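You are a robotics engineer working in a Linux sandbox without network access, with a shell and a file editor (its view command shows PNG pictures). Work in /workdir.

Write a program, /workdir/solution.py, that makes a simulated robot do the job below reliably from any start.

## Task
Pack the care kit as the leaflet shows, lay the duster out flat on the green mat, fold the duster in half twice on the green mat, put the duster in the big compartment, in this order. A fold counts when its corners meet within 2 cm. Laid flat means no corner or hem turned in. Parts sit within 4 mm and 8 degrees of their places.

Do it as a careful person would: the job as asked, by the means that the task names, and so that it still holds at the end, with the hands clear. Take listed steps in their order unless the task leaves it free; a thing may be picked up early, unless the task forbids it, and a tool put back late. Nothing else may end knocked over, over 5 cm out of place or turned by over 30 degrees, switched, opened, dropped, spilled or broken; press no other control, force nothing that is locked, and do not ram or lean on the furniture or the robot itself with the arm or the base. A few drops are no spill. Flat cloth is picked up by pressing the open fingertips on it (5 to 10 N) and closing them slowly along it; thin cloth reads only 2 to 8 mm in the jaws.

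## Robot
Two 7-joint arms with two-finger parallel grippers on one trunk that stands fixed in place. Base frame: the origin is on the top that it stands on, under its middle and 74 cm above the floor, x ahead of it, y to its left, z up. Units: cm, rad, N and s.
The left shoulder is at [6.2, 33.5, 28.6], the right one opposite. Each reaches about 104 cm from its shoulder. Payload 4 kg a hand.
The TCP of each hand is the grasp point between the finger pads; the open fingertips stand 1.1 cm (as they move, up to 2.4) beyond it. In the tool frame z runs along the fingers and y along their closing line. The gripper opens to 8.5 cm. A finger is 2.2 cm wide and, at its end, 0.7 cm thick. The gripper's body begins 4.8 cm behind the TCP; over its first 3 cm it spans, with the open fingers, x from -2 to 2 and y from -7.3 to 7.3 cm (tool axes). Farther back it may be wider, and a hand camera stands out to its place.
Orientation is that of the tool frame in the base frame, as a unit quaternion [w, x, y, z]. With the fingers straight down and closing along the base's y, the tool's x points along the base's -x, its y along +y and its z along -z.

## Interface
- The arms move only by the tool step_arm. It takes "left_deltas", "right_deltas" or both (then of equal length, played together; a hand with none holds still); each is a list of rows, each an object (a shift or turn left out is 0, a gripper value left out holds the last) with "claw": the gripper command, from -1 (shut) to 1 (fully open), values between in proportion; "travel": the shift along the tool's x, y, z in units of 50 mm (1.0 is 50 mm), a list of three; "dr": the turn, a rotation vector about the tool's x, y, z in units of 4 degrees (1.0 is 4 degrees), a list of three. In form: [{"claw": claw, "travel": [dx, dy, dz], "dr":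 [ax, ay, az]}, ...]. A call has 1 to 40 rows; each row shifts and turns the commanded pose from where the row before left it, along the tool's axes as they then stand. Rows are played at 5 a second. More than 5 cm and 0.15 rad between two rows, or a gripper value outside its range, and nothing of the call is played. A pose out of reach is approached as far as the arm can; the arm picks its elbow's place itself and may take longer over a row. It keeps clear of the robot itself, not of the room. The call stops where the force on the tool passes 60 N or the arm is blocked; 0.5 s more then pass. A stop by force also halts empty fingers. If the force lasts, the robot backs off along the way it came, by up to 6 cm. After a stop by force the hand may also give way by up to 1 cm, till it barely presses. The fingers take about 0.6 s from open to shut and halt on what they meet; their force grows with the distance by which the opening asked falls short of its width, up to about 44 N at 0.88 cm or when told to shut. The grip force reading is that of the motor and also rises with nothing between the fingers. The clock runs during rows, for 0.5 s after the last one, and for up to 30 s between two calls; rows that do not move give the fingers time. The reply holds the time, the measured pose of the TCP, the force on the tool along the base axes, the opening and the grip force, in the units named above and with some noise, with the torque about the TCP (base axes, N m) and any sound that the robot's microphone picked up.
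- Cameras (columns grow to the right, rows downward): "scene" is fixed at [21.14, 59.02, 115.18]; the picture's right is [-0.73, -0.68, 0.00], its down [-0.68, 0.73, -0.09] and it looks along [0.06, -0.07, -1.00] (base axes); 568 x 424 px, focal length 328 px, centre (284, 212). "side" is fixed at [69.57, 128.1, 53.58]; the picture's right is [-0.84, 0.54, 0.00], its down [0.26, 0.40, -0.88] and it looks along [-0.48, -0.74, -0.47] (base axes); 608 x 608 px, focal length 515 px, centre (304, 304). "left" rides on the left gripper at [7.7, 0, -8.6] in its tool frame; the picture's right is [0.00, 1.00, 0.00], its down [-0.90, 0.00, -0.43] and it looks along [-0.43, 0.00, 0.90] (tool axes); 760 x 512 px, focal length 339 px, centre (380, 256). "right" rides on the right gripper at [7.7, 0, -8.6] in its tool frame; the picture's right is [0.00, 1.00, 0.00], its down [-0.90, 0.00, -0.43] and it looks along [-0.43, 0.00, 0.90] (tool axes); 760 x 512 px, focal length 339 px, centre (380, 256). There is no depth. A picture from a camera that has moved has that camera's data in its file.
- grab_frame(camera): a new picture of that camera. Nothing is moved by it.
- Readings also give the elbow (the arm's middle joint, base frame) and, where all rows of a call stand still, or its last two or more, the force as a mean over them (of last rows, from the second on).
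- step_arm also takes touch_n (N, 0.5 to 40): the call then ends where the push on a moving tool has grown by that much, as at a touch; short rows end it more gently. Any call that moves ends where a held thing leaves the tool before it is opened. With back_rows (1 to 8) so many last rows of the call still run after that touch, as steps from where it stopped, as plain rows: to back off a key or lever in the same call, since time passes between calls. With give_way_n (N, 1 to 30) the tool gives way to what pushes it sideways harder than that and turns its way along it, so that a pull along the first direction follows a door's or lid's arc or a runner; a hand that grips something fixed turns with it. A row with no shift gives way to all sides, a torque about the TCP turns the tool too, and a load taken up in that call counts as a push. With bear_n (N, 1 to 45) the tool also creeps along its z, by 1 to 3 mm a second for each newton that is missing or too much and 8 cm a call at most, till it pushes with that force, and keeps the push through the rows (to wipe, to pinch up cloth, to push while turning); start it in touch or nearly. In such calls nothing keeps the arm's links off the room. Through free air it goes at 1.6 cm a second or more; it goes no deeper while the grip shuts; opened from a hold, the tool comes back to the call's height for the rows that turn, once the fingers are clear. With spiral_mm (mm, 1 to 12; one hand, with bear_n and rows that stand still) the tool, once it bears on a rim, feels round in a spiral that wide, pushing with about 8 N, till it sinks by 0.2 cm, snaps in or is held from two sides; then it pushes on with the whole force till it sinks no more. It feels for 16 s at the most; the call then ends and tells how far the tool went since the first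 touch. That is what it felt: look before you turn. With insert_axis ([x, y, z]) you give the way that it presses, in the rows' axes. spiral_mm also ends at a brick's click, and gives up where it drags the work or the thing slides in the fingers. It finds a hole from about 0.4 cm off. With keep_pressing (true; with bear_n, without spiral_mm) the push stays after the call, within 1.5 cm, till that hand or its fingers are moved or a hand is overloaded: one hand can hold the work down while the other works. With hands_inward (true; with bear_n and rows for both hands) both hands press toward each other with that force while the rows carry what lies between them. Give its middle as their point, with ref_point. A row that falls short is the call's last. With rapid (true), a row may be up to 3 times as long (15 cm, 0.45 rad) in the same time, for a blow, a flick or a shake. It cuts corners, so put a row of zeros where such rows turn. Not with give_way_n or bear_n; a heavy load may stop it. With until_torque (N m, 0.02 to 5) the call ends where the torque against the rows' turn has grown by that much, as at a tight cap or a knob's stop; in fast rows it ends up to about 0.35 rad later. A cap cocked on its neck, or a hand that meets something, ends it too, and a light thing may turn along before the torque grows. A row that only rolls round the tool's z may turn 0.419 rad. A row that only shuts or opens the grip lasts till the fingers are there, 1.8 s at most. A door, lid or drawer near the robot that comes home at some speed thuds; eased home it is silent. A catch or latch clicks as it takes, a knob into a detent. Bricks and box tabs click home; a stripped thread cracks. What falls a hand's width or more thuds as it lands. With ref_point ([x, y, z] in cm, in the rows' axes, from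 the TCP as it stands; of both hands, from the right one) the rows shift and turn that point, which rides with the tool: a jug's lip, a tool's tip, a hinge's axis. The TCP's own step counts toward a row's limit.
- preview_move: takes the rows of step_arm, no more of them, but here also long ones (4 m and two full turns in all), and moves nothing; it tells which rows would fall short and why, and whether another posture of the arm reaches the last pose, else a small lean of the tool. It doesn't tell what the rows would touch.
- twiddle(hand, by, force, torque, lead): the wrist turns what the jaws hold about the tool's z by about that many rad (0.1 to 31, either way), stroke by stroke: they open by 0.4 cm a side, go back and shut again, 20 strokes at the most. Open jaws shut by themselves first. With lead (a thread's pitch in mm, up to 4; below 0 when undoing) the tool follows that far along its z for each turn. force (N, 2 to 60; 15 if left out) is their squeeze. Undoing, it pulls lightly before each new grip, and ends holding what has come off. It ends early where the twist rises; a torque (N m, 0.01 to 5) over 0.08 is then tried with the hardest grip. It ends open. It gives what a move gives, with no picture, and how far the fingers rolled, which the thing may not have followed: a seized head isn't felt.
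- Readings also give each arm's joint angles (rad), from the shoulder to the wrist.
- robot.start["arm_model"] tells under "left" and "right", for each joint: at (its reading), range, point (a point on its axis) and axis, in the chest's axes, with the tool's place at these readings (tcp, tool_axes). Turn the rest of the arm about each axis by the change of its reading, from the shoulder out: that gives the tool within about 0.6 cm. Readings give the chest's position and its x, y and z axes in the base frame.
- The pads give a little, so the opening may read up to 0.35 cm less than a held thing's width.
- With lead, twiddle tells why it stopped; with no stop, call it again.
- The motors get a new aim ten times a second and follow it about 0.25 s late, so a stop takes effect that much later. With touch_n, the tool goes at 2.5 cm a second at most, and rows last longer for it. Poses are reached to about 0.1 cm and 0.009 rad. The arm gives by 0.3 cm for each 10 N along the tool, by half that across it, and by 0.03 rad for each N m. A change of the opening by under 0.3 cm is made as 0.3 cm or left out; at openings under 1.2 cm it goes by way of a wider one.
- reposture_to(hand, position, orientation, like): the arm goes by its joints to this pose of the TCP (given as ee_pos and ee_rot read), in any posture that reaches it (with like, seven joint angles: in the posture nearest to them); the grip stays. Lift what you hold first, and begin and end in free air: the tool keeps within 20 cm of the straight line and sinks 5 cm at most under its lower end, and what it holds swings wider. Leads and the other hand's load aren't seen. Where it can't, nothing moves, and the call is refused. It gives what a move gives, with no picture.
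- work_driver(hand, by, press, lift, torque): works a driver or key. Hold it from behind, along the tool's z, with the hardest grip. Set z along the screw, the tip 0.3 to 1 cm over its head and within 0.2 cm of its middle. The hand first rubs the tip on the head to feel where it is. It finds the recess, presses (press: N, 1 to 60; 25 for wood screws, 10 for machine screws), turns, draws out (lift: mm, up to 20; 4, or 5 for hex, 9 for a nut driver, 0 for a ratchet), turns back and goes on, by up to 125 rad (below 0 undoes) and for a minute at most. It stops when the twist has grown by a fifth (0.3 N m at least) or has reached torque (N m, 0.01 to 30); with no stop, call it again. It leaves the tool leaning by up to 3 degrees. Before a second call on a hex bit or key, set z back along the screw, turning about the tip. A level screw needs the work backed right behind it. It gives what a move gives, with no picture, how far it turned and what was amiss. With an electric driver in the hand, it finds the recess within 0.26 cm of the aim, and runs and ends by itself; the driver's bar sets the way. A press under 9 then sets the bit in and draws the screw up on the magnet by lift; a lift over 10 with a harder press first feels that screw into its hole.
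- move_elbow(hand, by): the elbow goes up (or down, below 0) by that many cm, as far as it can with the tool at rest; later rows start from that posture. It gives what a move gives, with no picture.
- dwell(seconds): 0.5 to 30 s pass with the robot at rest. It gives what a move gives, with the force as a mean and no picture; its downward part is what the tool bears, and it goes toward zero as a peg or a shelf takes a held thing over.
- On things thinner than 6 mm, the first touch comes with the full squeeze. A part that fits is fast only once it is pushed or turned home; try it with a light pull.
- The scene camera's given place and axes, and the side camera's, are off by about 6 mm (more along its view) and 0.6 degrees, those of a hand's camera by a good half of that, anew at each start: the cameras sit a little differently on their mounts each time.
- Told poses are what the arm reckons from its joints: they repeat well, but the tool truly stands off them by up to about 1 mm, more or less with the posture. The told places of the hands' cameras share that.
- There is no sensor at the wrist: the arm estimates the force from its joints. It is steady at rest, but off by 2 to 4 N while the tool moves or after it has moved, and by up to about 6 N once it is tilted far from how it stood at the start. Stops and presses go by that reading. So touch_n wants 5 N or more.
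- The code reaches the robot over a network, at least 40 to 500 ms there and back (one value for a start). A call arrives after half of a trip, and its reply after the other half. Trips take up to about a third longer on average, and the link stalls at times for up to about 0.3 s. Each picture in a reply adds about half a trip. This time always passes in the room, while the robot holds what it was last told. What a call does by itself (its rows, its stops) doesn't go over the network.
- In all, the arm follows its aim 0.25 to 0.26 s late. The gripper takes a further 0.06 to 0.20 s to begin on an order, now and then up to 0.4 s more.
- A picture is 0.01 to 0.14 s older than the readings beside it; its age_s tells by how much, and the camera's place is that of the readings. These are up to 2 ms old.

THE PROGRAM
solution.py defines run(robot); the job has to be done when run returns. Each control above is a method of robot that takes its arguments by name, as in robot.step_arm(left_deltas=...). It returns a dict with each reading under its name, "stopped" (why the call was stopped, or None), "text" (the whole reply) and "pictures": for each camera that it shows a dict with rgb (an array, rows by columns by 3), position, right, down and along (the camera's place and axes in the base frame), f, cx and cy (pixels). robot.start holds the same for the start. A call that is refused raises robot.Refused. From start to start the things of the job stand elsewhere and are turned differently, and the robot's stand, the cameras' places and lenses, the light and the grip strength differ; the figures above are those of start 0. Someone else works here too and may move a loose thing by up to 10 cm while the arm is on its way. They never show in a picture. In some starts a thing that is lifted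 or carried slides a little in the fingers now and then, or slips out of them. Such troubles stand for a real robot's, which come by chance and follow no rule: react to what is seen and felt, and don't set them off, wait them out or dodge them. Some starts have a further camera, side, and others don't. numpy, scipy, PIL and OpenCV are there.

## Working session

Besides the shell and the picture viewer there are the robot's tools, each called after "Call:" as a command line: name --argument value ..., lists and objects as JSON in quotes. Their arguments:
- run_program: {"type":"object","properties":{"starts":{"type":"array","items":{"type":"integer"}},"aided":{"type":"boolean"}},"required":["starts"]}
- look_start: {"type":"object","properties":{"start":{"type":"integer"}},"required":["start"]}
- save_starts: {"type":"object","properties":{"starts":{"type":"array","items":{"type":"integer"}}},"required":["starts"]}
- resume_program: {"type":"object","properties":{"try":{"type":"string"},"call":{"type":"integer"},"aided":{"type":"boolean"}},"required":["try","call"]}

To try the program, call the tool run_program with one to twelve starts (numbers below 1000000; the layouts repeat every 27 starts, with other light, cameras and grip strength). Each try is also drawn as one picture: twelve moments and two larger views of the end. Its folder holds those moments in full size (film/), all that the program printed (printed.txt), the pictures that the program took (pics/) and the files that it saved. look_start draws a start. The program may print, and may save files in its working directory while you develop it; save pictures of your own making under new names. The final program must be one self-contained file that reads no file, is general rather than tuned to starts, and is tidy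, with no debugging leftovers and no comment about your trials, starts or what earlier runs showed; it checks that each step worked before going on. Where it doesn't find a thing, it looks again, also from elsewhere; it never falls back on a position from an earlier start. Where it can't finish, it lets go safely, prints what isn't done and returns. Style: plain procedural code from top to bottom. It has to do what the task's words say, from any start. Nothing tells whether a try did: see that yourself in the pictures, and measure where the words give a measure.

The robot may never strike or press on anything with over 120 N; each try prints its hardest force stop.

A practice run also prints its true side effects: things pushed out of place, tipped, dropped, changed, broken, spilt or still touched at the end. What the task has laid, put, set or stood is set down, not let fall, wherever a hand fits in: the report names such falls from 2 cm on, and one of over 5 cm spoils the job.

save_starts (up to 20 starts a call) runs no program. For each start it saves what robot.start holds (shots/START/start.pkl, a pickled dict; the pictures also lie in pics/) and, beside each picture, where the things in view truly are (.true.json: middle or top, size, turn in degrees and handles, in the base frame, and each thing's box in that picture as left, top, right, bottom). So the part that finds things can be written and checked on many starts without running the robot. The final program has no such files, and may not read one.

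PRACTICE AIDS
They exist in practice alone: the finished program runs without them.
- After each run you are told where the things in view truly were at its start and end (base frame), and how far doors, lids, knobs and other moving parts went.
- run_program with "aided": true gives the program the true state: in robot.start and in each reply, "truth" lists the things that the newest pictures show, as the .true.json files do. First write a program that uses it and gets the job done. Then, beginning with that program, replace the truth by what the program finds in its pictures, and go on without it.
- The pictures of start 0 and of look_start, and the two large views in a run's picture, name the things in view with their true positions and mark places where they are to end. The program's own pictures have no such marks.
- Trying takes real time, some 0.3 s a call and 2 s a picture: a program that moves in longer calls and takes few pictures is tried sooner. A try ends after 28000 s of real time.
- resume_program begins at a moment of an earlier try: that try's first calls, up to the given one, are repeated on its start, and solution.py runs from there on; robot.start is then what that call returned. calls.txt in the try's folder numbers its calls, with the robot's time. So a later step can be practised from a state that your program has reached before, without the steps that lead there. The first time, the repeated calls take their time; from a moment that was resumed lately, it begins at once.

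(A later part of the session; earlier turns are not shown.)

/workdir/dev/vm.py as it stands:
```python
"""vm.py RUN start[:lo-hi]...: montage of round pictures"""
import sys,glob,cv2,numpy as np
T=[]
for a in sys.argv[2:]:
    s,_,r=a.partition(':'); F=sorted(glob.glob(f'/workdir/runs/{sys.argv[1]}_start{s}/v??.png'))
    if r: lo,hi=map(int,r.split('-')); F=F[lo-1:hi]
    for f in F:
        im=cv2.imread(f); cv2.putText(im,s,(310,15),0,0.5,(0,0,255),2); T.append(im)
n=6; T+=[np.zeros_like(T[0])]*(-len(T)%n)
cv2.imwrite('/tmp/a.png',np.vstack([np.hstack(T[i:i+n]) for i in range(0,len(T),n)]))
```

```bash
cd /workdir && sed -n 305,352p src/cloth.py; cat dev/lg.sh; cat dev/full.py; cat dev/build.sh; ls dev
```

```text
        return False
    span = stretch(37)
    dus("hanging")  # DEV
    right = np.array([max(14, edge - 29.5), min(S["mat"][1] + 1 - span, 21)])
    ends, way = {"right": right, "left": right + (0, span)}, ((edge - 9, 32), (edge + 2, 32), (edge + 1, 20), (edge - 9, 9), (22, 3))
    last = {"left": raised(S["aim"]["left"], 99)}
    for hand in ("right", "left"):
        last[hand] = low_pose(hand, ends[hand], 1.5, yaws[hand][1], raised(last[other(hand)], 6), 0.6)[1]
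    return len(held()) == 2 and glide({h: [upright_at((x, ends[h][1]), z, last[h][3]) for x, z in way] + [last[h]] for h in HANDS}, step=3)


def pinch_point(ring, tip, side):
    """A point beside one side of the tip, deep enough to keep the pinch's crease away from a corner, and off the table's edge."""
    points = tip["at"] + 6 * heading(bearing(side) + np.linspace(0.5, 1.3, 9) * wrap(bearing(tip["way"]) - bearing(side))).T
    point = max(points, key=lambda point: min(2.1, cv2.pointPolygonTest(np.float32(ring), tuple(point), True)))
    return np.minimum(point, (S["edge"] - 3.5, np.inf))


def plan_pinch(hand, ring, trailing, misses):
    """The pose for pinching behind a tip that is sharp, easy to reach and far along the trailing way; or None.

    The pinch is on the tip's side that does not lead to the other hand, so that the cloth will hang at its full width.
    """
    beside, best = S["aim"][other(hand)], (np.inf, None)
    for tip, name in itertools.product(tips_on(ring), ("ahead", "behind")):
        point = pinch_point(ring, tip, tip[name]) + np.random.uniform(-1, 1, 2) * (0.2 + 0.5 * misses)
        line = SIGN[hand] * (point - tips_of(beside)[:2]) if held() else np.array([0, 20])
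        turn, inward = wrap(np.pi / 2 - bearing(line)), tip[name] @ unit(tips_of(beside)[:2] - tip["at"])
        for yaw in wrap(bearing(tip[name]) - np.pi / 2, np.pi) + np.arange(-2, 2) * np.pi:
            hard, p = low_pose(hand, point, surface(point), yaw, beside, 0.3)
            cost = (0.5 * hard + abs(easy_yaw(p[3] + turn) - p[3] - turn) + 3 * max(tip["angle"], 1.4) - tip["at"] @ trailing
                    + (max(0, np.linalg.norm(line) - 27) + 5 * inward) * trailing[0] + np.random.uniform(0, 0.3 + 2 * misses))
            if cost < best[0] and abs(turn) < 2.3 and np.linalg.norm(line) > 12 and strain(hand, p[None], beside)[0] < 1:
                best = cost, p
                S["chosen"] = {hand: tip}; S["spot"] = p  # DEV
    return best[1]


def look_beside(hand):
    """The free hand lets go and looks, while the other one holds on. Returns the outline, or None."""
    let_go([hand])
    if not fly(pose((33, S["mat"][1] + 10), 35, -np.pi / 2) if hand == "left" else pose((38, S["mat"][1] - 23), 35, -np.pi), hand, gap=8.5):
        return None
    raise_elbows()
    views = [picture(hand)]
    S["last views"] = views * 2  # DEV
    return outline_in(views, 0.4)

#!/bin/bash
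# lg.sh RUN_start fromRound toRound [width]
awk -v a="ROUND $2 " -v b="ROUND $3 " 'index($0,a){p=1} p{print} index($0,b){exit}' /workdir/runs/${1/_/_start}/log.txt | sed -E 's/ \[-?[0-9.]+( -?[0-9.]+){6}\] \[[^]]*\]\]/]/g; s/ r[0-9]+\]/]/' | cut -c1-${4:-260}
LIMIT=1000
#!/bin/bash
# usage: build.sh experiment.py
cd /workdir; (for f in head motion see kit pack cloth main; do cat src/$f.py; echo; done; cat dev/common.py "$@") > solution.py; python3 -c "import solution"
b2.py
b3.sh
bench.py
build.sh
cloth_old.py
cloth_v2.py
cloth_v3.py
cloth_v4.py
cloth_v5.py
cloth_v6.py
cloth_v7.py
col.py
common.py
det.py
e1.py
e10.py
e11.py
e12.py
e13.py
e14.py
e15.py
e16.py
e17.py
e18.py
e19.py
e2.py
e20.py
e21.py
e22.py
e23.py
e24.py
e25.py
e26.py
e27.py
e28.py
e29.py
e3.py
e30.py
e31.py
e4.py
e5.py
e6.py
e7.py
e8.py
e9.py
ed.py
final.py
fit_parts.py
fit_tray.py
flaps.py
flats.py
folds.py
full.py
hems.py
last.sh
lays.py
lg.sh
mock.py
mont.py
motion_old.py
off.py
packets.py
packsum.py
pin.py
spans.py
sum.py
t1.py
t10.py
t11.py
t12.py
t13.py
t14.py
t15.py
t16.py
t17.py
t18.py
t19.py
t2.py
t20.py
t21.py
t22.py
t23.py
t24.py
t3.py
t30.py
t31.py
t32.py
t33.py
t34.py
t35.py
t36.py
t4.py
t5.py
t6.py
t7.py
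t8.py
t9.py
top.py
util.py
v14.py
v17.py
vm.py
vs.py
```

```bash
cd /workdir && dev/lg.sh 072_196 366 400 330; ls runs/072_start196 runs/072_start196/pics | head -30
```

```text
runs/072_start196:
calls.txt
film
film.png
k001.pkl
k002.pkl
k003.pkl
k004.pkl
k005.pkl
k006.pkl
k007.pkl
k008.pkl
k009.pkl
k010.pkl
k011.pkl
k012.pkl
k013.pkl
k014.pkl
k015.pkl
k016.pkl
k017.pkl
k018.pkl
k019.pkl
k020.pkl
k021.pkl
k022.pkl
k023.pkl
k024.pkl
k025.pkl
k026.pkl
```

```bash
cd /workdir && python3 dev/sum.py 072 | cut -c1-260 | head -90; cat dev/common.py
```

```text
== 072_start190  -> 0.21
1 left [0.24@7.2] trail -> 0.37
2 right [0.24@7.7 0.24@3.9] span24.8>28.9 -> 0.70
 -> 0.73
3 hem4 slid rim 18.45 48.15 [0.17@2.7 0.75@2.4] span24.3>24.7 -> 0.99 z0.3,0.7,0.3,0.1 | a0.97 1.00 s-0.7,-1.1,0.2,-0.1 b0.1,0.1,0.5,0.4
5 fold1 [0.24@13.1 0.24@12.7] -> 0.50 z-0.9,-1.4,0.3,0.3 d1.2,30.2,29.0,29.0,27.8,1.6
6 left [0.20@5.5] trail -> 0.41
7 right [0.20@5.1 0.20@5.1] span29.0>32.4 -> 0.58
 -> 0.60
8 hem9 slid rim 13.54 42.89 [0.92@2.5 0.27@2.5] span24.3>24.4 -> 0.98 z0.1,0.3,2.1,0.9 | a0.97 1.00 s-0.8,-0.5,0.1,-0.3 b0.6,0.8,0.5,0.3
10 fold1 [0.24@12.0 0.27@10.4] -> 0.49 z0.3,0.7,-3.3,1.0 d2.4,28.7,29.2,26.8,27.2,1.9
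11 left [0.24@7.5 2.48@61.3] trail -> 0.24
12 right [0.27@4.8 0.61@3.0] SHORT span14.7>18.3 trail -> 0.26
13 right [0.27@5.1 0.27@6.4] span15.3>16.1 -> 0.33
14 left [0.27@4.8 0.27@5.6] span16.7>20.2 -> 0.41
15 none trail -> 0.37
16 right [0.27@4.9 0.20@4.8] span19.3>21.5 -> 0.34
17 left [0.24@6.0 0.20@2.9] span15.5>19.4 -> 0.54
18 none trail -> 0.23
19 right [0.24@6.5 0.44@2.9] span20.8>25.6 -> 0.32
20 right [0.24@7.0 0.20@4.3] span16.4>19.0 -> 0.46
21 none trail -> 0.30
22 left [0.20@0.9 0.20@3.8] span17.7>26.6 -> 0.47
23 right [0.20@1.0 0.24@4.8] span23.1>25.6 -> 0.43
24 end
== 072_start196  -> 0.20
1 left [0.32@5.6] trail -> 0.18
2 none -> 0.22
3 left [0.35@3.0] trail -> 0.32
4 right [0.35@2.8 0.19@5.3] span21.7>27.6 -> 0.40
5 left [0.27@3.8 0.19@4.7] span18.2>19.0 -> 0.33
6 none trail -> 0.31
7 right [0.27@3.8 0.32@4.3] span18.2>18.5 -> 0.32
8 left [0.19@5.5 0.32@4.0] span22.1>28.5 -> 0.24
9 none trail -> 0.40
10 right [0.19@4.2 0.19@5.0] span27.0>30.4 -> 0.54
 -> 0.55
11 hem12 slid rim 13.11 42.94 [0.19@3.1 0.00@7.7] -> 0.62
13 left [0.00@7.9] -> 0.60
14 hem15 slid rim 13.72 42.95 [0.19@3.0 0.16@2.6] span24.3>24.3 -> 1.00 z0.3,0.3,0.2,0.3 | a0.98 1.00 s0.1,-0.3,-0.3,-0.8 b0.3,0.6,0.3,0.1
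16 fold1 [0.24@11.7 0.24@13.2] -> 0.51 z0.5,0.2,-0.2,0.3 d29.6,31.4,6.4,1.8,27.2,29.0
17 fold2 rim 22.87 37.26 [0.16@3.0 0.27@11.5] -> 0.52 z0.4,0.1,-0.3,0.3 d29.6,31.6,6.3,2.1,27.2,29.2 | a1.92 1.00 s15.6,-0.6,13.7,-0.4 b1.3,0.1,0.4,0.3
18 fold2 rim 22.93 37.26 [0.19@3.2 0.24@11.4] -> 0.52 z0.4,0.1,-0.7,0.3 d29.4,31.4,6.2,2.1,27.0,29.0
19 end

import time
T0=time.time(); TR={}
def fmt(a):
    if isinstance(a,dict): return "{"+", ".join(f"{k}: {fmt(v)}" for k,v in a.items())+"}"
    if isinstance(a,(list,tuple,np.ndarray)): return "["+" ".join(fmt(v) for v in a)+"]"
    if isinstance(a,(float,np.floating)): return f"{a:.2f}"
    return str(a)
def log(*a):
    with open("log.txt","a") as f: f.write(f"[{S.get('calls',0)} t{S['reply'].get('clock',0):.0f} r{time.time()-T0:.0f}] "+" ".join(fmt(x) for x in a)+"\n")
def truth(name):
    return TR.get(name)
def dus(tag=""):
    d=truth("duster")
    if d: log("DUSTER",tag, d["own_corners"], d["lies_open"], "top", d["top_z"])
    return d
class Counted:
    def __init__(s,r): s.r=r; s.start=r.start; s.Refused=r.Refused; TR.update({t['name']:t for t in r.start.get('truth',[])})
    def __getattr__(s,n):
        f=getattr(s.r,n)
        def g(*a,**k):
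            S["calls"]=S.get("calls",0)+1
            r=f(*a,**k)
            for t in r.get("truth",[]): TR[t["name"]]=t
            return r
        return g
def snap(cam):
    return S["robot"].grab_frame(camera=cam)["pictures"][cam]
def show(name,ring,tips=(),chosen=None):
    import pickle
    S["nshow"]=S.get("nshow",0)+1; log("ROUND",S["nshow"],name)
    corner=np.array([0,S["mat"][1]-46]); c=0.2
    a,b=[from_above(v,v["img"],corner,(48,68),0.4,c) for v in S["last views"]]
    im=np.clip(np.nan_to_num(np.where(np.isnan(a),b,a),nan=.3)*190,0,255).astype(np.uint8)[:,:,::-1].copy()
    f=lambda p:tuple(int(round(x)) for x in ((np.array(p[:2])-corner)/c)[::-1])
    d=truth("duster")
    if ring is not None: cv2.polylines(im,[np.int32([f(p) for p in ring])],True,(255,255,255),1)
    if d:
        for i,p in enumerate(d["own_corners"]): cv2.putText(im,str(i),(f(p)[0]-4,f(p)[1]+4),0,0.4,(255,0,0),2)
    for t in tips: cv2.line(im,f(t["at"]),f(t["at"]-2*t["way"]),(0,0,0),1)
    for h,t in (chosen or {}).items(): cv2.circle(im,f(t["at"]),8,(0,0,255) if h=="right" else (255,255,0),2)
    if name in HANDS and "spot" in S: q=S["spot"]; w=heading(q[3]+np.pi/2)*1.8; cv2.line(im,f(tips_of(q)[:2]-w),f(tips_of(q)[:2]+w),(0,255,0),2)
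    cv2.putText(im,f"{S['nshow']} {name} {d and d['lies_open']}",(3,235),0,0.45,(255,255,255),1)
    cv2.imwrite(f"v{S['nshow']:02d}.png",im)
    with open("states.pkl","ab") as fh: pickle.dump(dict(n=S["nshow"],name=name,ring=ring,truth=d,chosen=chosen,k=S.get("nkeep"),left_at=S.get("creased"),call=S.get("calls")),fh)
def layout(robot):
    xs=[(1.6,77.1),(-5.5,83.9),(-3.2,95.6),(2.7,84.4),(12.6,87.4),(5.5,88.9),(30.4,88.5),(3.8,83.5),(13.5,88.6),(-13.5,83.5),(39.5,96.8),(9.3,88.3),(-8.9,90.9),(27.9,90.8),(12.9,91.8),(14.9,93.3),(21.3,96.2),(-9.0,88.7),(22.6,87.5),(16.6,86.4),(26.5,93.3),(6.6,95.7),(2.7,75.5),(14.5,95.4),(10.0,87.7),(40.3,96.0),(21.8,96.0)]
    return int(np.argmin(np.linalg.norm(np.array(xs)-truth("cleaner bottle")["centre"][:2],axis=1)))
def remarks():
    return " | ".join(t for t in S["reply"]["text"].split("\n") if t.split(":")[0] not in S["robot"].start and "joints allow" not in t)[:400]
def off_truth(name,place):
    t=truth(name)
    if t is None or place is None: return None
    return middle_of(name,place)-t["centre"], round(wrap(np.degrees(bearing(place[:,0]))-t["yaw"],90),1) if PARTS[name]["ways"] else "", "tilt %d/%s"%(np.degrees(np.arccos(min(1,place[2,2]))),t.get("tilt"))
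def keep(shot,hand):
    import pickle,inspect
    S["nkeep"]=S.get("nkeep",0)+1
    d={k:v for k,v in shot.items() if k!="rgb"}
    d.update(png=cv2.imencode(".png",shot["rgb"])[1],hand=hand,tool=tool_place(measured(hand)),gap=opening(hand),truth=dict(TR),mount=dict(S["mount"]),white=dict(S["white"]),case=S.get("case"),parts=dict(S.get("parts",{})),by=[f.function for f in inspect.stack()[2:5]],inside=S.get("inside"),mat=S.get("mat"),edge=S.get("edge"))
    pickle.dump(d,open(f"k{S['nkeep']:03d}.pkl","wb"))
def trace(x):
    import pickle
    with open("trace.pkl","ab") as f: pickle.dump((S.get("calls"),x),f)
def true_corners(): return np.array(truth("duster")["own_corners"])
def rel(tag):
    if truth("duster"): c=true_corners(); log("HOLD",tag,{h:(opening(h),np.sort(np.linalg.norm(c-tips_of(measured(h)),axis=1))[:2]) for h in HANDS})
def seen(ring,folds,taken):
    d=truth("duster")
    if d:
        c=true_corners(); log("SEEN",folds,int(taken),"open",d["lies_open"],"top",d["top_z"],"dist",distance.pdist(c[:,:2]),"z",c[:,2],"mid",c.mean(0)[:2]-S["mat"],c)
    if S["reply"]["clock"]>S.get("limit",1e9): show("end",ring); raise Unfinished("dev limit")
```

```bash
cd /workdir && dev/lg.sh 072_196 16 17 420; python3 dev/vm.py 072 196:14-19 190:3-11
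```

```text
[370 t896] ROUND 16 fold1
[371 t902] move {left: [[25.38 48.90 12.55 -4.66 0.00 -0.07] [0.09 -0.05 0.14 0.00 0.00 0.00] [-0.20 -1.40 -0.50] 5.05]} None
[372 t906] move {right: [[26.73 22.46 12.47 -1.52 0.00 0.00] [-0.06 -0.13 -0.07 0.00 -0.00 -0.00] [-1.00 -1.00 0.90] 5.05]} None
[373 t908] elbow left [[-1.34 0.29 -0.70 2.32 0.21 0.65 2.01] 905.80 [-0.76 0.22 0.00 2.33 -0.10 0.64 2.36]] [-0.77 0.22 -0.02 2.33 -0.09 0.65 2.35] [0.40 -0.59 0.08] 
[374 t911] move {left: [[25.38 48.90 7.55 -4.66 0.00 -0.07] [-0.08 -0.00 0.05 -0.00 0.00 0.01] [-0.20 -1.90 -0.90] 5.05], right: [[26.73 22.46 7.47 -1.52 0.00 0.00] [-0.10 -0.05 -0.09 0.00 -0.00 -0.00] [-0.20 -0.10 -0.30] 5.05]} None
[375 t912] move {left: [[25.38 48.90 2.55 -4.66 0.00 -0.07] [-0.02 0.02 -0.00 -0.00 0.00 0.01] [-0.70 -2.40 0.00] 5.05], right: [[26.73 22.46 2.47 -1.52 0.00 0.00] [-0.14 -0.02 -0.01 0.00 -0.00 -0.00] [1.60 -0.20 3.50] 5.08]} None
[376 t917] move {left: [[25.38 48.92 2.64 -4.66 0.00 -0.07] [-0.06 -0.06 0.19 0.00 0.00 0.01] [-2.30 -1.70 7.20] 0.24], right: [[26.73 22.46 2.57 -1.52 0.00 0.00] [-0.01 0.09 0.20 0.01 0.00 0.00] [0.70 -0.90 6.90] 0.24]} None
[376 t917] pinched {left: [0.24 7.20 0.20], right: [0.24 6.90 0.22]}
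[377 t919] move {left: [[25.38 48.92 5.13 -4.66 0.00 -0.07] [-0.05 -0.04 -0.10 0.00 0.00 0.00] [-0.20 -1.70 -1.10] 0.24], right: [[26.73 22.46 5.05 -1.52 0.00 0.00] [-0.16 -0.08 -0.27 0.01 -0.00 -0.00] [1.30 0.40 -0.10] 0.24]} None
[377 t919] HOLD lifted {left: [0.24 [11.70 13.10]], right: [0.24 [13.18 13.22]]}
[378 t927] move {left: [[20.43 22.86 3.15 -3.14 -0.28 0.60] [-0.07 0.08 -0.03 -0.00 0.01 -0.00] [2.80 2.80 -0.70] 0.24], right: [[46.30 22.84 3.24 0.00 0.00 0.60] [-0.02 -0.16 -0.12 -0.00 -0.01 -0.00] [-1.40 -0.90 -0.90] 0.24]} None
[378 t927] DUSTER laid [[16.20 31.80 0.50] [45.40 36.90 0.10] [47.10 37.30 -0.60] [17.80 37.30 0.30]] 0.50 top 2.30
[380 t929] move {left: [[20.43 20.86 3.15 -3.14 -0.28 0.60] [-0.15 0.11 0.02 -0.00 0.01 0.01] [2.00 0.80 0.10] 2.57], right: [[46.30 20.84 3.24 0.00 0.00 0.60] [0.06 -0.07 -0.12 -0.01 -0.00 -0.00] [1.70 0.70 0.10] 2.51]} None
[381 t931] move {left: [[21.47 18.63 12.31 -3.14 -0.28 0.60] [-0.13 -0.02 0.04 -0.00 0.01 0.00] [1.90 0.80 -3.50] 2.51], right: [[46.32 18.58 12.54 0.00 -0.01 0.60] [0.06 -0.09 -0.10 -0.01 0.00 -0.00] [0.70 -0.10 -0.60] 2.51]} None
[382 t935] move {right: [[32.14 -17.91 21.99 -1.57 -0.06 -0.04] [-0.07 -0.10 -0.07 -0.01 0.00 0.00] [0.80 -0.20 -1.20] 2.51]} None
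[383 t939] move {left: [[32.29 51.72 34.97 -1.57 -0.12 -0.10] [-0.05 0.02 -0.04 0.00 -0.00 -0.00] [0.50 -1.30 -0.70] 8.53]} None
[385 t944] move {left: [[36.06 12.46 35.00 -3.14 -0.02 0.01] [-0.14 -0.08 -0.06 -0.01 0.00 0.00] [-0.10 0.10 -1.40] 8.53]} None
[386 t944] SEEN 1 0 open 0.51 top 2.90 dist [29.64 31.42 6.36 1.77 27.25 28.98] z [0.50 0.20 -0.20 0.30] mid [8.07 -3.39] [[15.60 29.10 0.50] [44.20 36.90 0.20] [45.90 37.40 -0.20] [17.00 35.30 0.30]]
[386 t944] shape? [29.80 29.80] 0.48 1.01 [0.87 -15.46 -1.19 -15.35] [1.28 0.15 0.46 0.25]
[386 t944] shape? [29.80 14.90] 0.97 1.01 [0.87 -0.56 -1.19 -0.45] [1.28 0.15 0.46 0.25]
[387 t947] move {left: [[23.48 29.73 16.90 -3.14 -0.28 0.08] [-0.09 0.06 -0.07 -0.01 -0.00 0.00] [0.60 -2.10 -1.20] 8.53]} None
[389 t951] move {left: [[23.48 29.73 16.90 -1.57 -0.28 0.08] [-0.03 0.03 -0.08 -0.00 0.00 0.00] [0.30 -2.00 -0.70] 8.53]} None
[390 t951] CORNER VIEW 75 3 [17.18 35.45] [0.25 0.20]
[390 t951] DUSTER corner [[15.60 29.10 0.50] [44.20 36.90 0.20] [45.90 37.40 -0.20] [17.00 35.30 0.30]] 0.51 top 2.90
[390 t951] ROUND 17 fold2
```

View /tmp/a.png

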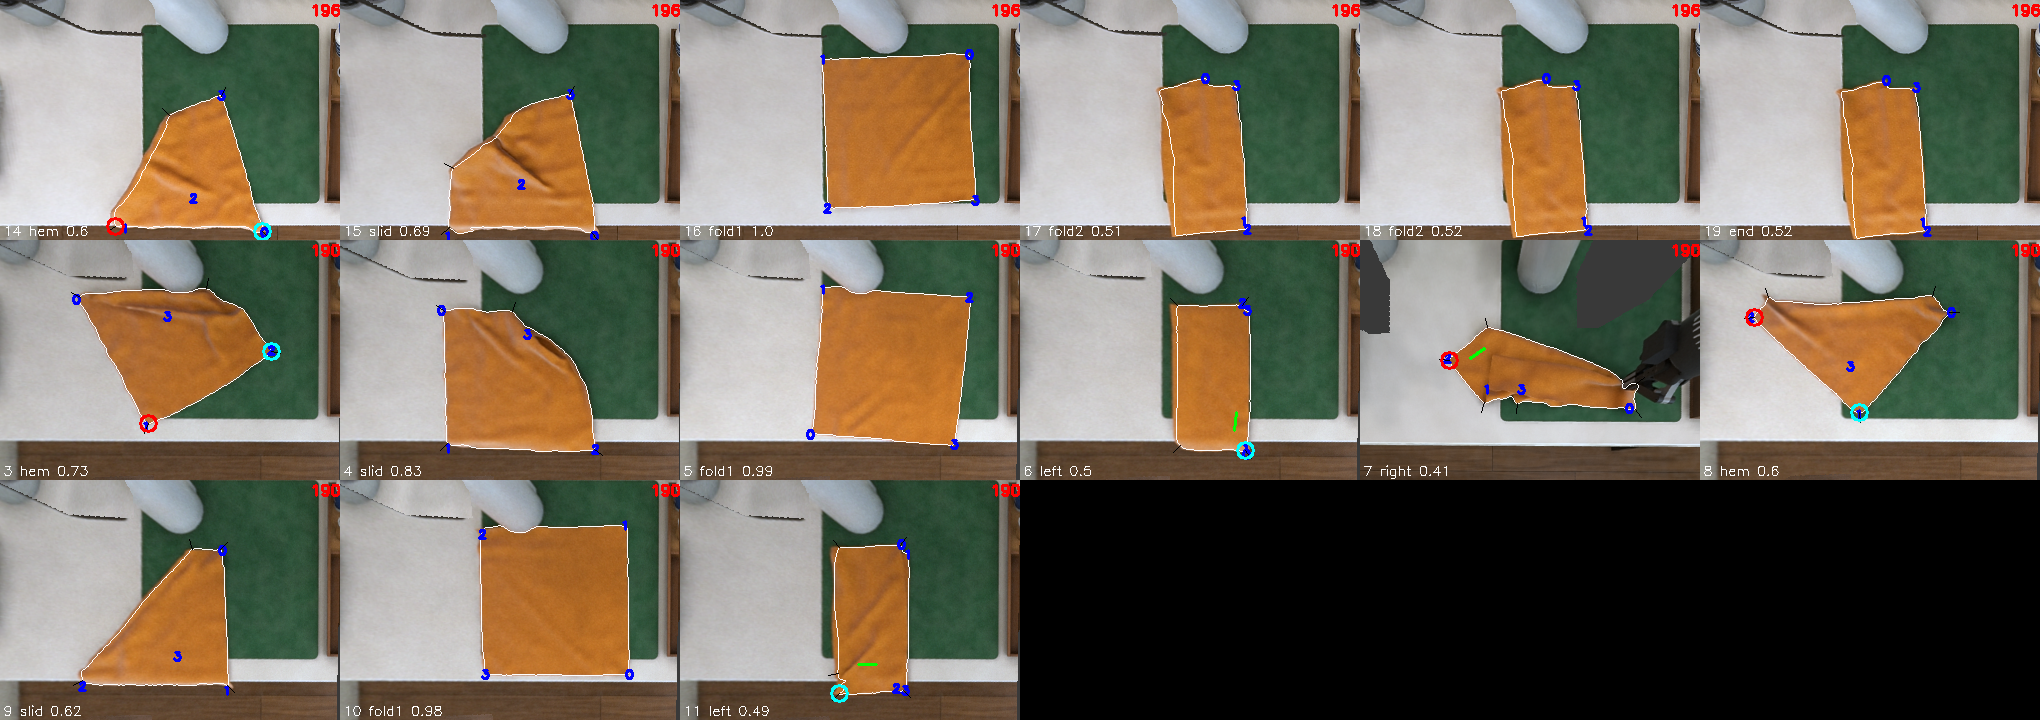

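```bash
cd /workdir && dev/lg.sh 072_196 15 16 300 | tail -12; ls runs/072_start196/film runs/072_start196/pics | tail -30
```

```text
[360 t857] turn over 24.30 12.00 0.90 0.00 0.50
[361 t865] move {left: [[12.00 48.14 4.76 -2.98 0.00 -0.50] [0.05 -0.33 -0.34 0.00 -0.00 0.00] [0.00 -0.30 -1.60] 0.19], right: [[12.00 21.57 3.26 -0.16 0.00 0.90] [0.13 0.14 -0.70 -0.01 -0.00 -0.00] [1.50 0.30 0.10] 0.16]} None
[361 t865] DUSTER laid [[11.90 48.10 5.00] [12.10 21.50 2.70] [41.60 21.50 0.20] [40.00 51.10 0.30]] 0.98 top 5.00
[363 t869] move {left: [[12.00 50.06 14.27 -2.98 0.00 -0.50] [0.04 -0.26 -0.34 0.00 -0.00 0.00] [0.40 -1.50 0.20] 2.48], right: [[12.00 18.44 11.75 -0.16 0.00 0.90] [0.04 0.06 -0.72 -0.00 0.00 -0.00] [0.70 0.90 -1.10] 2.43]} None
[364 t874] move {right: [[32.14 -17.91 21.99 -1.57 -0.06 -0.04] [-0.07 0.00 -0.67 -0.00 -0.01 0.00] [-0.50 1.40 1.00] 2.43]} None
[365 t883] elbow right [[-0.33 1.15 -1.99 2.00 -2.21 -1.75 2.90] 874.10 [0.52 0.16 -0.00 2.02 -0.00 1.04 1.05]] [0.46 0.16 -0.07 2.02 0.01 1.03 1.04] [-0.34 0.92 -0.04] 
[366 t888] move {left: [[32.29 51.72 34.97 -1.57 -0.12 -0.10] [-0.05 -0.17 -0.40 0.00 0.00 0.00] [-2.30 -1.30 -1.40] 8.53]} None
[368 t893] move {left: [[36.06 12.46 35.00 -3.14 -0.02 0.01] [0.03 -0.19 -0.36 0.00 -0.00 0.00] [1.90 -0.90 -0.70] 8.53]} None
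[369 t896] elbow left [[-0.13 0.26 -0.95 1.55 0.21 1.47 -0.83] 892.70 [0.61 0.15 0.00 1.57 0.00 1.45 -0.61]] [0.56 0.15 -0.04 1.57 0.01 1.45 -0.61] [-0.31 -0.68 -0.02] 
[370 t896] SEEN 0 0 open 1.00 top 0.80 dist [29.21 41.82 29.12 29.81 41.47 29.64] z [0.30 0.30 0.20 0.30] mid [3.47 -2.27] [[10.90 49.90 0.30] [11.80 20.70 0.30] [41.60 21.50 0.20] [40.00 51.10 0.30]]
[370 t896] shape? [29.80 29.80] 0.98 1.00 [0.14 -0.27 -0.33 -0.78] [0.30 0.60 0.33 0.15]
[370 t896] ROUND 16 fold1
389_left.json
389_left.png
399_left.json
399_left.png
401_left.json
401_left.png
415_left.json
415_left.png
418_left.json
418_left.png
433_left.json
433_left.png
435_left.json
435_left.png
437_left.json
437_left.png
439_left.json
439_left.png
451_left.json
451_left.png
453_left.json
453_left.png
455_left.json
455_left.png
457_left.json
457_left.png
467_left.json
467_left.png
469_left.json
469_left.png
```

```bash
cd /workdir && cat dev/folds.py dev/packets.py; ls runs | tail -40; python3 dev/packets.py 060 061 062 063 064 065 066 067 068 069 070 071 072 | cut -c1-220
```

```text
"""folds.py RUN...: first folds in detail"""
import sys,glob,re,numpy as np
np.set_printoptions(suppress=True,linewidth=220,precision=1)
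num=lambda s:[float(x) for x in re.findall(r'-?\d+\.\d+',s)]
for r in sys.argv[1:]:
  for d in sorted(glob.glob(f'/workdir/runs/{r}_*')):
    L=open(d+'/log.txt').read().split('\n')
    for i,l in enumerate(L):
        if re.search('ROUND \d+ fold1',l):
            s0=[x for x in L[:i] if 'SEEN' in x][-1]; c=np.array(num(s0)[-12:]).reshape(4,3)
            o=np.argsort(np.arctan2(*(c[:,:2]-c[:,:2].mean(0)).T[::-1])); c=c[o]
            k=[j for j in range(i,len(L)) if 'pinched' in L[j]][0]
            P={h:np.array(num(L[k-1].split(h+':')[1])[:2]) for h in ('left','right')}
            s1=[x for x in L[i:] if 'SEEN' in x][0]; e=np.array(num(s1)[-12:]).reshape(4,3)[o]
            f=lambda p,a,b:np.linalg.norm(p-c[a,:2])-np.linalg.norm(p-c[b,:2])
            print(d.split('/')[-1],l.split('ROUND')[1],'call',l.split()[0],'flat',c[:,0],c[:,1],'z',c[:,2]); print('    near-far L %.1f R %.1f'%(f(P['left'],3,2),f(P['right'],0,1)),'pinch',L[k].split('pinched')[1],[x for x in L[k:] if 'HOLD' in x][0].split('lifted')[1]); print('    result L(near-far)',e[3]-e[2],'R',e[0]-e[1],'nearL',e[3],'nearR',e[0])
"""packets.py RUN...: corners of strips and packets, by layer from the bottom"""
import sys,glob,re,numpy as np
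np.set_printoptions(suppress=True,linewidth=220,precision=1)
num=lambda s:[float(x) for x in re.findall(r'-?\d+\.\d+',s)]
for r in sys.argv[1:]:
  for d in sorted(glob.glob(f'/workdir/runs/{r}_*')):
    try: L=open(d+'/log.txt').read().split('\n')
    except: continue
    for i,l in enumerate(L):
        if re.search(r'ROUND \d+ fold2',l):
            c=np.array(num([x for x in L[:i] if 'SEEN' in x][-1])[-12:]).reshape(4,3)
            o=np.argsort(c[:,0]); near=o[:2][np.argsort(c[o[:2],2])]; far=o[2:][np.argsort(c[o[2:],2])]; o=np.r_[near,far[::-1]]
            print(d.split('/')[-1],l.split('ROUND')[1],'strip',c[o].tolist())
            n=0
            for x in L[i+1:]:
                if 'HOLD' in x: print('     ',x.split('HOLD')[1][:90])
                if 'DUSTER' in x and ('held' in x or 'put' in x or 'scooped' in x) or 'SEEN' in x:
                    e=np.array(num(x)[-12:] if 'SEEN' in x else num(x.split('DUSTER')[1])[:12]).reshape(4,3)[o]
                    D=np.linalg.norm(e[:,None,:2]-e[:,:2],axis=2).max()
                    print('     ',x.split('] ')[1][:12],'max %.1f'%D,(e[1:,:2]-e[0,:2]).round(1).tolist(),'z',e[:,2]); n+='SEEN' in x
                if 'ROUND' in x and 'put' not in x or n>3: break
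056_start55
057_start55
058_start69
059_start69
060_start69
061_start69
062_start69
063_start72
063_start81
063_start82
063_start83
063_start88
063_start89
064_start72
065_start108
065_start109
065_start110
065_start115
065_start121
065_start128
066_start69
067_start69
068_start69
069_start136
069_start142
069_start143
069_start144
069_start147
069_start155
070_start136
071_start163
071_start164
071_start169
071_start171
071_start173
071_start178
071_start181
071_start185
072_start190
072_start196
065_start108  17 fold2 strip [[17.9, 42.5, 0.3], [18.5, 42.3, 0.5], [47.6, 42.2, -0.4], [46.9, 42.0, -1.5]]
       corners {left: [0.28 [2.27 2.55]], right: [0.28 [12.46 12.60]]}
      DUSTER held  max 1.3 [[0.5, -0.2], [1.3, -0.1], [1.0, -0.4]] z [0.3 0.5 3.1 3.1]
      SEEN 2 0 ope max 0.4 [[0.4, 0.0], [0.1, 0.2], [0.4, -0.1]] z [0.3 0.5 0.7 1.4]
      DUSTER scoop max 1.0 [[0.4, 0.0], [0.6, 0.0], [1.0, -0.3]] z [0.3 0.5 0.8 1.4]
       scooped {left: [1.08 [14.59 15.07]], right: [2.16 [64.25 64.79]]}
      SEEN 2 1 ope max 2.0 [[0.5, 0.0], [1.5, -0.1], [2.0, -0.3]] z [0.3 0.5 0.9 1.6]
065_start109  11 fold2 strip [[13.7, 42.5, 0.3], [12.6, 44.0, 1.2], [41.9, 43.2, -0.3], [42.2, 42.6, -0.5]]
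       corners {left: [0.29 [1.72 2.30]], right: [0.20 [11.35 11.86]]}
      DUSTER held  max 1.1 [[-0.2, 0.7], [0.3, 1.0], [-0.6, 0.3]] z [0.3 0.3 3.  2.9]
      SEEN 2 0 ope max 1.4 [[-0.2, 0.9], [-0.8, 1.1], [-0.6, 0.9]] z [0.3 0.3 0.8 1. ]
      DUSTER scoop max 2.9 [[-0.2, 0.9], [-0.7, 1.1], [2.1, 2.0]] z [0.3 0.3 1.4 1. ]
       scooped {left: [0.40 [13.56 14.17]], right: [2.20 [67.21 68.09]]}
      DUSTER put [ max 4.0 [[-0.8, -0.1], [-1.1, 0.0], [-2.3, 3.3]] z [0.7 0.7 1.6 0.9]
      SEEN 2 1 ope max 4.0 [[-0.8, -0.1], [-1.1, -0.1], [-2.3, 3.3]] z [0.7 0.7 1.5 0.9]
065_start115  14 fold2 strip [[17.3, 33.4, 0.3], [20.2, 37.6, 0.3], [46.3, 34.0, -0.6], [48.0, 35.9, -1.5]]
       corners {left: [0.29 [0.67 2.59]], right: [0.29 [9.18 11.33]]}
      DUSTER held  max 5.3 [[2.7, 4.6], [0.3, 0.9], [-0.4, 3.0]] z [0.3 0.3 2.1 3.2]
      SEEN 2 0 ope max 5.5 [[2.8, 4.7], [0.4, 0.9], [-1.2, 3.0]] z [0.3 0.3 2.8 0.3]
      DUSTER scoop max 5.4 [[2.8, 4.6], [1.6, 1.9], [-0.4, 2.8]] z [0.3 0.3 3.  0.3]
       scooped {left: [0.45 [11.89 11.94]], right: [2.16 [56.63 57.13]]}
      DUSTER put [ max 5.9 [[-5.1, 2.9], [-2.8, 2.9], [-3.0, 0.5]] z [0.7 0.7 2.5 0.9]
      SEEN 2 1 ope max 5.9 [[-5.1, 2.9], [-2.7, 2.8], [-3.0, 0.4]] z [0.7 0.7 2.5 0.9]
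069_start136  6 fold2 strip [[14.8, 42.0, 0.3], [15.8, 42.5, 0.7], [40.7, 42.2, -3.7], [41.7, 42.4, -4.0]]
       corners {left: [0.37 [1.17 1.82]], right: [0.37 [11.08 11.69]]}
      DUSTER held  max 4.3 [[1.3, 0.4], [4.2, -0.8], [3.6, -0.2]] z [0.3 0.7 2.5 3. ]
      SEEN 2 0 ope max 2.6 [[1.2, 0.4], [2.6, -0.4], [1.3, 0.2]] z [0.3 0.7 2.2 2.2]
      DUSTER scoop max 2.7 [[1.1, 0.3], [2.7, -0.5], [1.2, 0.1]] z [0.3 0.7 2.2 2.2]
       scooped {left: [0.78 [12.04 13.62]], right: [2.15 [63.74 64.64]]}
      DUSTER put [ max 4.2 [[-0.3, 1.0], [-0.2, 4.2], [0.0, 1.3]] z [0.7 1.1 2.7 2.6]
      SEEN 2 0 ope max 4.2 [[-0.3, 1.0], [-0.2, 4.2], [0.0, 1.3]] z [0.7 1.1 2.7 2.6]
069_start143  15 fold2 strip [[18.0, 41.9, 0.3], [18.5, 42.1, 0.3], [47.6, 42.2, -1.1], [47.3, 42.3, -1.1]]
       corners {left: [0.36 [2.25 2.64]], right: [0.29 [12.17 12.34]]}
      DUSTER held  max 0.4 [[0.3, 0.2], [0.3, 0.2], [0.2, 0.1]] z [0.3 0.3 3.2 3.2]
      SEEN 2 0 ope max 1.3 [[0.2, 0.3], [-0.9, -0.3], [-0.6, 0.0]] z [0.3 0.3 1.  1.2]
      DUSTER scoop max 1.3 [[0.2, 0.3], [-0.9, -0.3], [-0.5, 0.0]] z [0.3 0.3 0.8 1.1]
       scooped {left: [1.13 [13.73 13.74]], right: [2.16 [64.22 64.33]]}
      DUSTER put [ max 1.9 [[-0.1, 0.2], [0.3, -0.6], [0.4, 1.3]] z [0.7 0.7 1.4 1.7]
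      SEEN 2 0 ope max 1.8 [[-0.2, 0.2], [0.3, -0.6], [0.4, 1.2]] z [0.7 0.7 1.4 1.7]
069_start143  23 fold2 strip [[18.7, 42.5, 0.6], [18.4, 42.4, 0.7], [47.4, 43.5, -0.1], [45.5, 40.7, -2.6]]
       corners {left: [0.19 [2.15 3.35]], right: [0.29 [9.87 12.68]]}
      DUSTER held  max 14.9 [[-0.3, -0.1], [-0.3, 0.0], [9.5, -11.2]] z [0.7 0.7 3.  1.3]
      SEEN 2 0 ope max 15.6 [[-0.5, 0.0], [-1.5, -0.1], [9.4, -11.2]] z [0.4 0.4 1.1 1.4]
      DUSTER scoop max 15.7 [[-0.5, 0.0], [-1.6, -0.2], [9.8, -11.0]] z [0.3 0.3 0.7 1.8]
       scooped {left: [0.43 [4.31 13.91]], right: [2.21 [52.75 64.90]]}
      DUSTER put [ max 15.6 [[0.1, -0.4], [0.3, -1.0], [11.7, 9.7]] z [0.9 1.  1.2 2.5]
      SEEN 2 0 ope max 15.6 [[0.1, -0.4], [0.3, -1.0], [11.7, 9.7]] z [0.9 1.  1.2 2.1]
069_start147  24 fold2 strip [[15.6, 47.2, 0.4], [14.9, 47.0, 0.8], [43.0, 47.6, -1.5], [40.9, 46.4, -3.0]]
       corners {left: [0.35 [0.96 3.09]], right: [0.32 [9.63 12.27]]}
      DUSTER held  max 4.0 [[-0.5, -0.1], [0.9, 0.1], [2.4, -2.8]] z [0.6 1.  3.6 1.6]
      SEEN 2 0 ope max 3.0 [[-0.4, -0.2], [-0.1, 0.0], [1.8, -2.3]] z [0.3 0.9 1.1 2.8]
      DUSTER scoop max 3.3 [[-0.5, -0.2], [-0.1, 0.0], [2.2, -2.1]] z [0.3 0.9 1.1 2.8]
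       scooped {left: [1.07 [11.06 13.95]], right: [2.23 [66.97 69.84]]}
      DUSTER put [ max 4.0 [[0.1, -0.2], [0.1, 0.1], [1.4, 3.6]] z [0.8 1.4 1.6 3.2]
      SEEN 2 0 ope max 4.0 [[0.1, -0.2], [0.1, 0.1], [1.4, 3.6]] z [0.8 1.4 1.6 3.2]
069_start155  6 fold2 strip [[18.1, 42.3, 0.3], [17.8, 42.2, 0.4], [46.8, 42.0, -0.9], [47.0, 42.2, -1.7]]
       corners {left: [0.30 [2.27 2.34]], right: [0.22 [12.14 12.23]]}
      DUSTER held  max 1.2 [[-0.4, -0.1], [0.6, -0.8], [-0.3, -0.9]] z [0.3 0.4 3.  3.3]
      SEEN 2 0 ope max 1.3 [[-0.4, -0.2], [-0.7, -1.0], [-1.0, -0.8]] z [0.3 0.4 1.1 1.3]
      DUSTER scoop max 1.1 [[-0.4, -0.2], [-0.7, -0.9], [-0.8, -0.7]] z [0.3 0.4 1.1 1.3]
       scooped {left: [0.89 [14.18 14.33]], right: [2.26 [64.02 64.17]]}
      DUSTER put [ max 0.9 [[0.1, 0.0], [0.8, -0.1], [0.3, 0.7]] z [0.7 0.9 1.5 1.8]
      SEEN 2 0 ope max 0.9 [[0.1, 0.0], [0.8, -0.1], [0.3, 0.7]] z [0.7 0.9 1.5 1.8]
070_start136  4 fold2 strip [[13.9, 42.3, 0.9], [12.8, 42.3, 1.0], [41.5, 42.3, -1.3], [42.0, 41.9, -2.3]]
       corners {left: [0.30 [1.83 2.25]], right: [0.30 [11.78 12.28]]}
      DUSTER held  max 1.5 [[-1.0, 0.0], [-0.3, 0.1], [-1.4, -0.5]] z [0.8 0.9 2.9 2.9]
      SEEN 2 0 ope max 1.7 [[-1.0, -0.1], [-1.1, 0.1], [-1.7, -0.4]] z [0.3 0.5 0.8 0.9]
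      DUSTER scoop max 1.6 [[-0.9, 0.0], [-1.1, 0.1], [-1.6, -0.2]] z [0.3 0.5 0.8 0.8]
       scooped {left: [0.37 [13.70 14.45]], right: [2.15 [66.28 66.39]]}
      DUSTER put [ max 0.4 [[0.0, -0.3], [-0.1, -0.2], [-0.2, 0.1]] z [0.9 1.1 1.4 1.5]
      SEEN 2 0 ope max 0.4 [[0.0, -0.3], [-0.1, -0.2], [-0.2, 0.1]] z [0.9 1.1 1.4 1.5]
071_start163  11 fold2 strip [[15.0, 41.0, 0.3], [13.0, 42.1, 0.6], [41.9, 42.2, -1.1], [42.4, 42.1, -2.1]]
       corners {left: [0.29 [2.37 2.73]], right: [0.29 [11.66 12.23]]}
      DUSTER held  max 2.6 [[-2.0, 1.2], [-1.2, 1.2], [-2.5, 0.6]] z [0.3 0.6 3.3 3.4]
      SEEN 2 0 ope max 3.1 [[-2.0, 1.3], [-2.6, 1.2], [-2.9, 1.0]] z [0.3 0.4 0.6 0.6]
      DUSTER scoop max 3.3 [[-2.1, 1.2], [-2.7, 1.1], [-3.1, 1.0]] z [0.3 0.4 0.5 0.5]
       scooped {left: [0.55 [11.88 14.29]], right: [2.24 [64.52 66.15]]}
      DUSTER put [ max 0.5 [[0.0, -0.4], [0.0, -0.5], [-0.2, 0.0]] z [0.7 1.  1.4 1.4]
      SEEN 2 0 ope max 0.5 [[0.0, -0.5], [0.0, -0.5], [-0.2, 0.0]] z [0.7 1.  1.4 1.4]
071_start164  7 fold2 strip [[13.2, 47.1, 0.3], [14.1, 47.3, 0.4], [40.8, 46.2, -1.5], [42.7, 47.2, -1.8]]
       corners {left: [0.29 [0.99 2.28]], right: [0.29 [10.91 12.01]]}
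      SEEN 2 0 ope max 1.9 [[0.7, 0.1], [1.1, -0.7], [-0.2, 0.7]] z [0.3 0.5 1.7 0.6]
      DUSTER scoop max 1.9 [[0.7, 0.1], [0.9, -0.7], [-0.4, 0.7]] z [0.3 0.5 1.7 0.7]
       scooped {left: [0.40 [12.83 13.40]], right: [2.95 [69.21 70.33]]}
      DUSTER put [ max 2.2 [[0.0, 0.4], [1.0, 1.6], [-0.2, -0.2]] z [0.7 0.9 2.1 1.2]
      SEEN 2 0 ope max 2.2 [[0.0, 0.4], [1.0, 1.6], [-0.2, -0.3]] z [0.7 0.9 2.1 1.3]
071_start181  8 fold2 strip [[18.4, 42.2, 0.3], [18.6, 42.3, 0.4], [47.7, 42.1, -0.8], [46.6, 42.2, -2.4]]
       corners {left: [0.23 [2.54 2.59]], right: [0.23 [12.10 12.11]]}
      SEEN 2 0 ope max 29.3 [[0.2, 0.1], [29.3, 0.0], [28.2, 0.1]] z [ 0.3  0.4 -0.9 -2.2]
071_start181  9 fold2 strip [[18.4, 42.2, 0.3], [18.6, 42.3, 0.4], [47.7, 42.2, -0.9], [46.6, 42.3, -2.2]]
       corners {left: [0.27 [2.64 2.69]], right: [0.27 [11.91 11.98]]}
      DUSTER held  max 1.8 [[0.2, 0.1], [1.8, 0.4], [1.3, 0.2]] z [0.3 0.4 3.4 3.6]
      SEEN 2 0 ope max 0.7 [[0.1, 0.1], [0.5, -0.1], [0.6, 0.3]] z [0.3 0.4 0.7 1.2]
072_start196  17 fold2 strip [[17.0, 35.3, 0.3], [15.6, 29.1, 0.5], [44.2, 36.9, 0.2], [45.9, 37.4, -0.2]]
       corners {left: [0.16 [3.00 3.55]], right: [0.27 [11.50 11.76]]}
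      SEEN 2 0 ope max 31.6 [[-1.4, -6.1], [27.2, 1.5], [29.1, 2.3]] z [ 0.3  0.4  0.1 -0.3]
072_start196  18 fold2 strip [[17.0, 35.3, 0.3], [15.6, 29.2, 0.4], [44.2, 36.8, 0.1], [46.1, 37.6, -0.3]]
       corners {left: [0.19 [3.19 3.48]], right: [0.24 [11.38 11.76]]}
      SEEN 2 0 ope max 31.4 [[-1.4, -6.0], [27.0, 1.5], [28.9, 2.3]] z [ 0.3  0.4  0.1 -0.7]
```

```bash
cd /workdir && for d in runs/069_* runs/068_* runs/07*; do echo $d $(stat -c '%y' $d/k001.pkl 2>/dev/null| cut -c12-19) $(stat -c '%y' $d/log.txt | cut -c12-19) $(tail -1 $d/log.txt | cut -c1-30); done; nproc; cat dev/bench.py dev/e30.py
```

```text
runs/069_start136 04:41:40 05:46:49 [590 t1334 r3915] move {right:
runs/069_start142 04:41:38 04:48:58 [206 t348 r446] move {right: [
runs/069_start143 04:41:38 05:49:58 [551 t1318 r4105] move {right:
runs/069_start144 04:41:41 06:00:19 [535 t1344 r4726] move {right:
runs/069_start147 04:41:43 05:53:19 [559 t1380 r4304] move {right:
runs/069_start155 04:41:41 05:00:22 [259 t522 r1128] STEP DONE pac
runs/068_start69 04:31:15 04:31:20 [13 t324 r69] in True
runs/070_start136 06:21:36 06:28:07 [99 t641 r870] DONE
runs/071_start163 06:31:52 06:54:32 [188 t556 r1370] DONE
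runs/071_start164 06:31:49 06:47:05 [149 t386 r923] DONE
runs/071_start169 06:31:49 07:10:18 [263 t732 r2317] FAIL dev limi
runs/071_start171 06:31:51 07:16:59 [284 t711 r2716] FAIL dev limi
runs/071_start173 06:31:50 06:58:32 [259 t710 r1610] FAIL dev limi
runs/071_start178 06:31:48 07:06:09 [296 t724 r2069] FAIL dev limi
runs/071_start181 06:32:21 07:03:53 [257 t702 r1899] FAIL dev limi
runs/071_start185 06:32:21 07:02:15 [282 t707 r1800] FAIL dev limi
runs/072_start190 07:32:19 08:15:38 [462 t1024 r2607] move {right:
runs/072_start196 07:32:19 08:07:01 [422 t1031 r2090] move {right:
2
import os
def ticket():
    for k in range(999):
        try: os.mkdir(f"/tmp/bench/{k}"); return k
        except FileExistsError: pass
def bench(robot,run):
    import pickle,glob
    begin(Counted(robot))
    d=pickle.load(open(sorted(glob.glob(f"/workdir/runs/{run}/k*.pkl"))[-1],"rb")); S.update(mount=d["mount"],white=d["white"],mat=d["mat"],edge=d["edge"],case=d["case"])
    v=S["v"]=VARS[ticket()%len(VARS)]; log("VARIANT",v); dus("start"); return v
def true_box():
    c=true_corners()[:,:2]; k=np.argsort(bearing((c-c.mean(0)).T)); return c[k],k
def err(tag,pairs):
    c=true_corners(); log("ERR",tag,[np.r_[(c[a]-c[b])[:2],c[a][2],c[b][2]] for a,b in pairs],"open",truth("duster")["lies_open"],"top",truth("duster")["top_z"])
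VARS=[{}]
def run(robot):
    mat=np.array([t for t in robot.start["truth"] if t["name"]=="green mat"][0]["top"][:2])
    bench(robot,"069_start136" if mat[0]<20 else "069_start155")
    S.update(parts={n:pocket_place(n) for n in PARTS},packed=list(PARTS),missed=[],limit=1e9)
    def stop(*a): raise Unfinished("open out")
    globals()["open_out"]=stop
    try: duster_job(); log("DONE")
    except Unfinished as e: log("FAIL",e)
```

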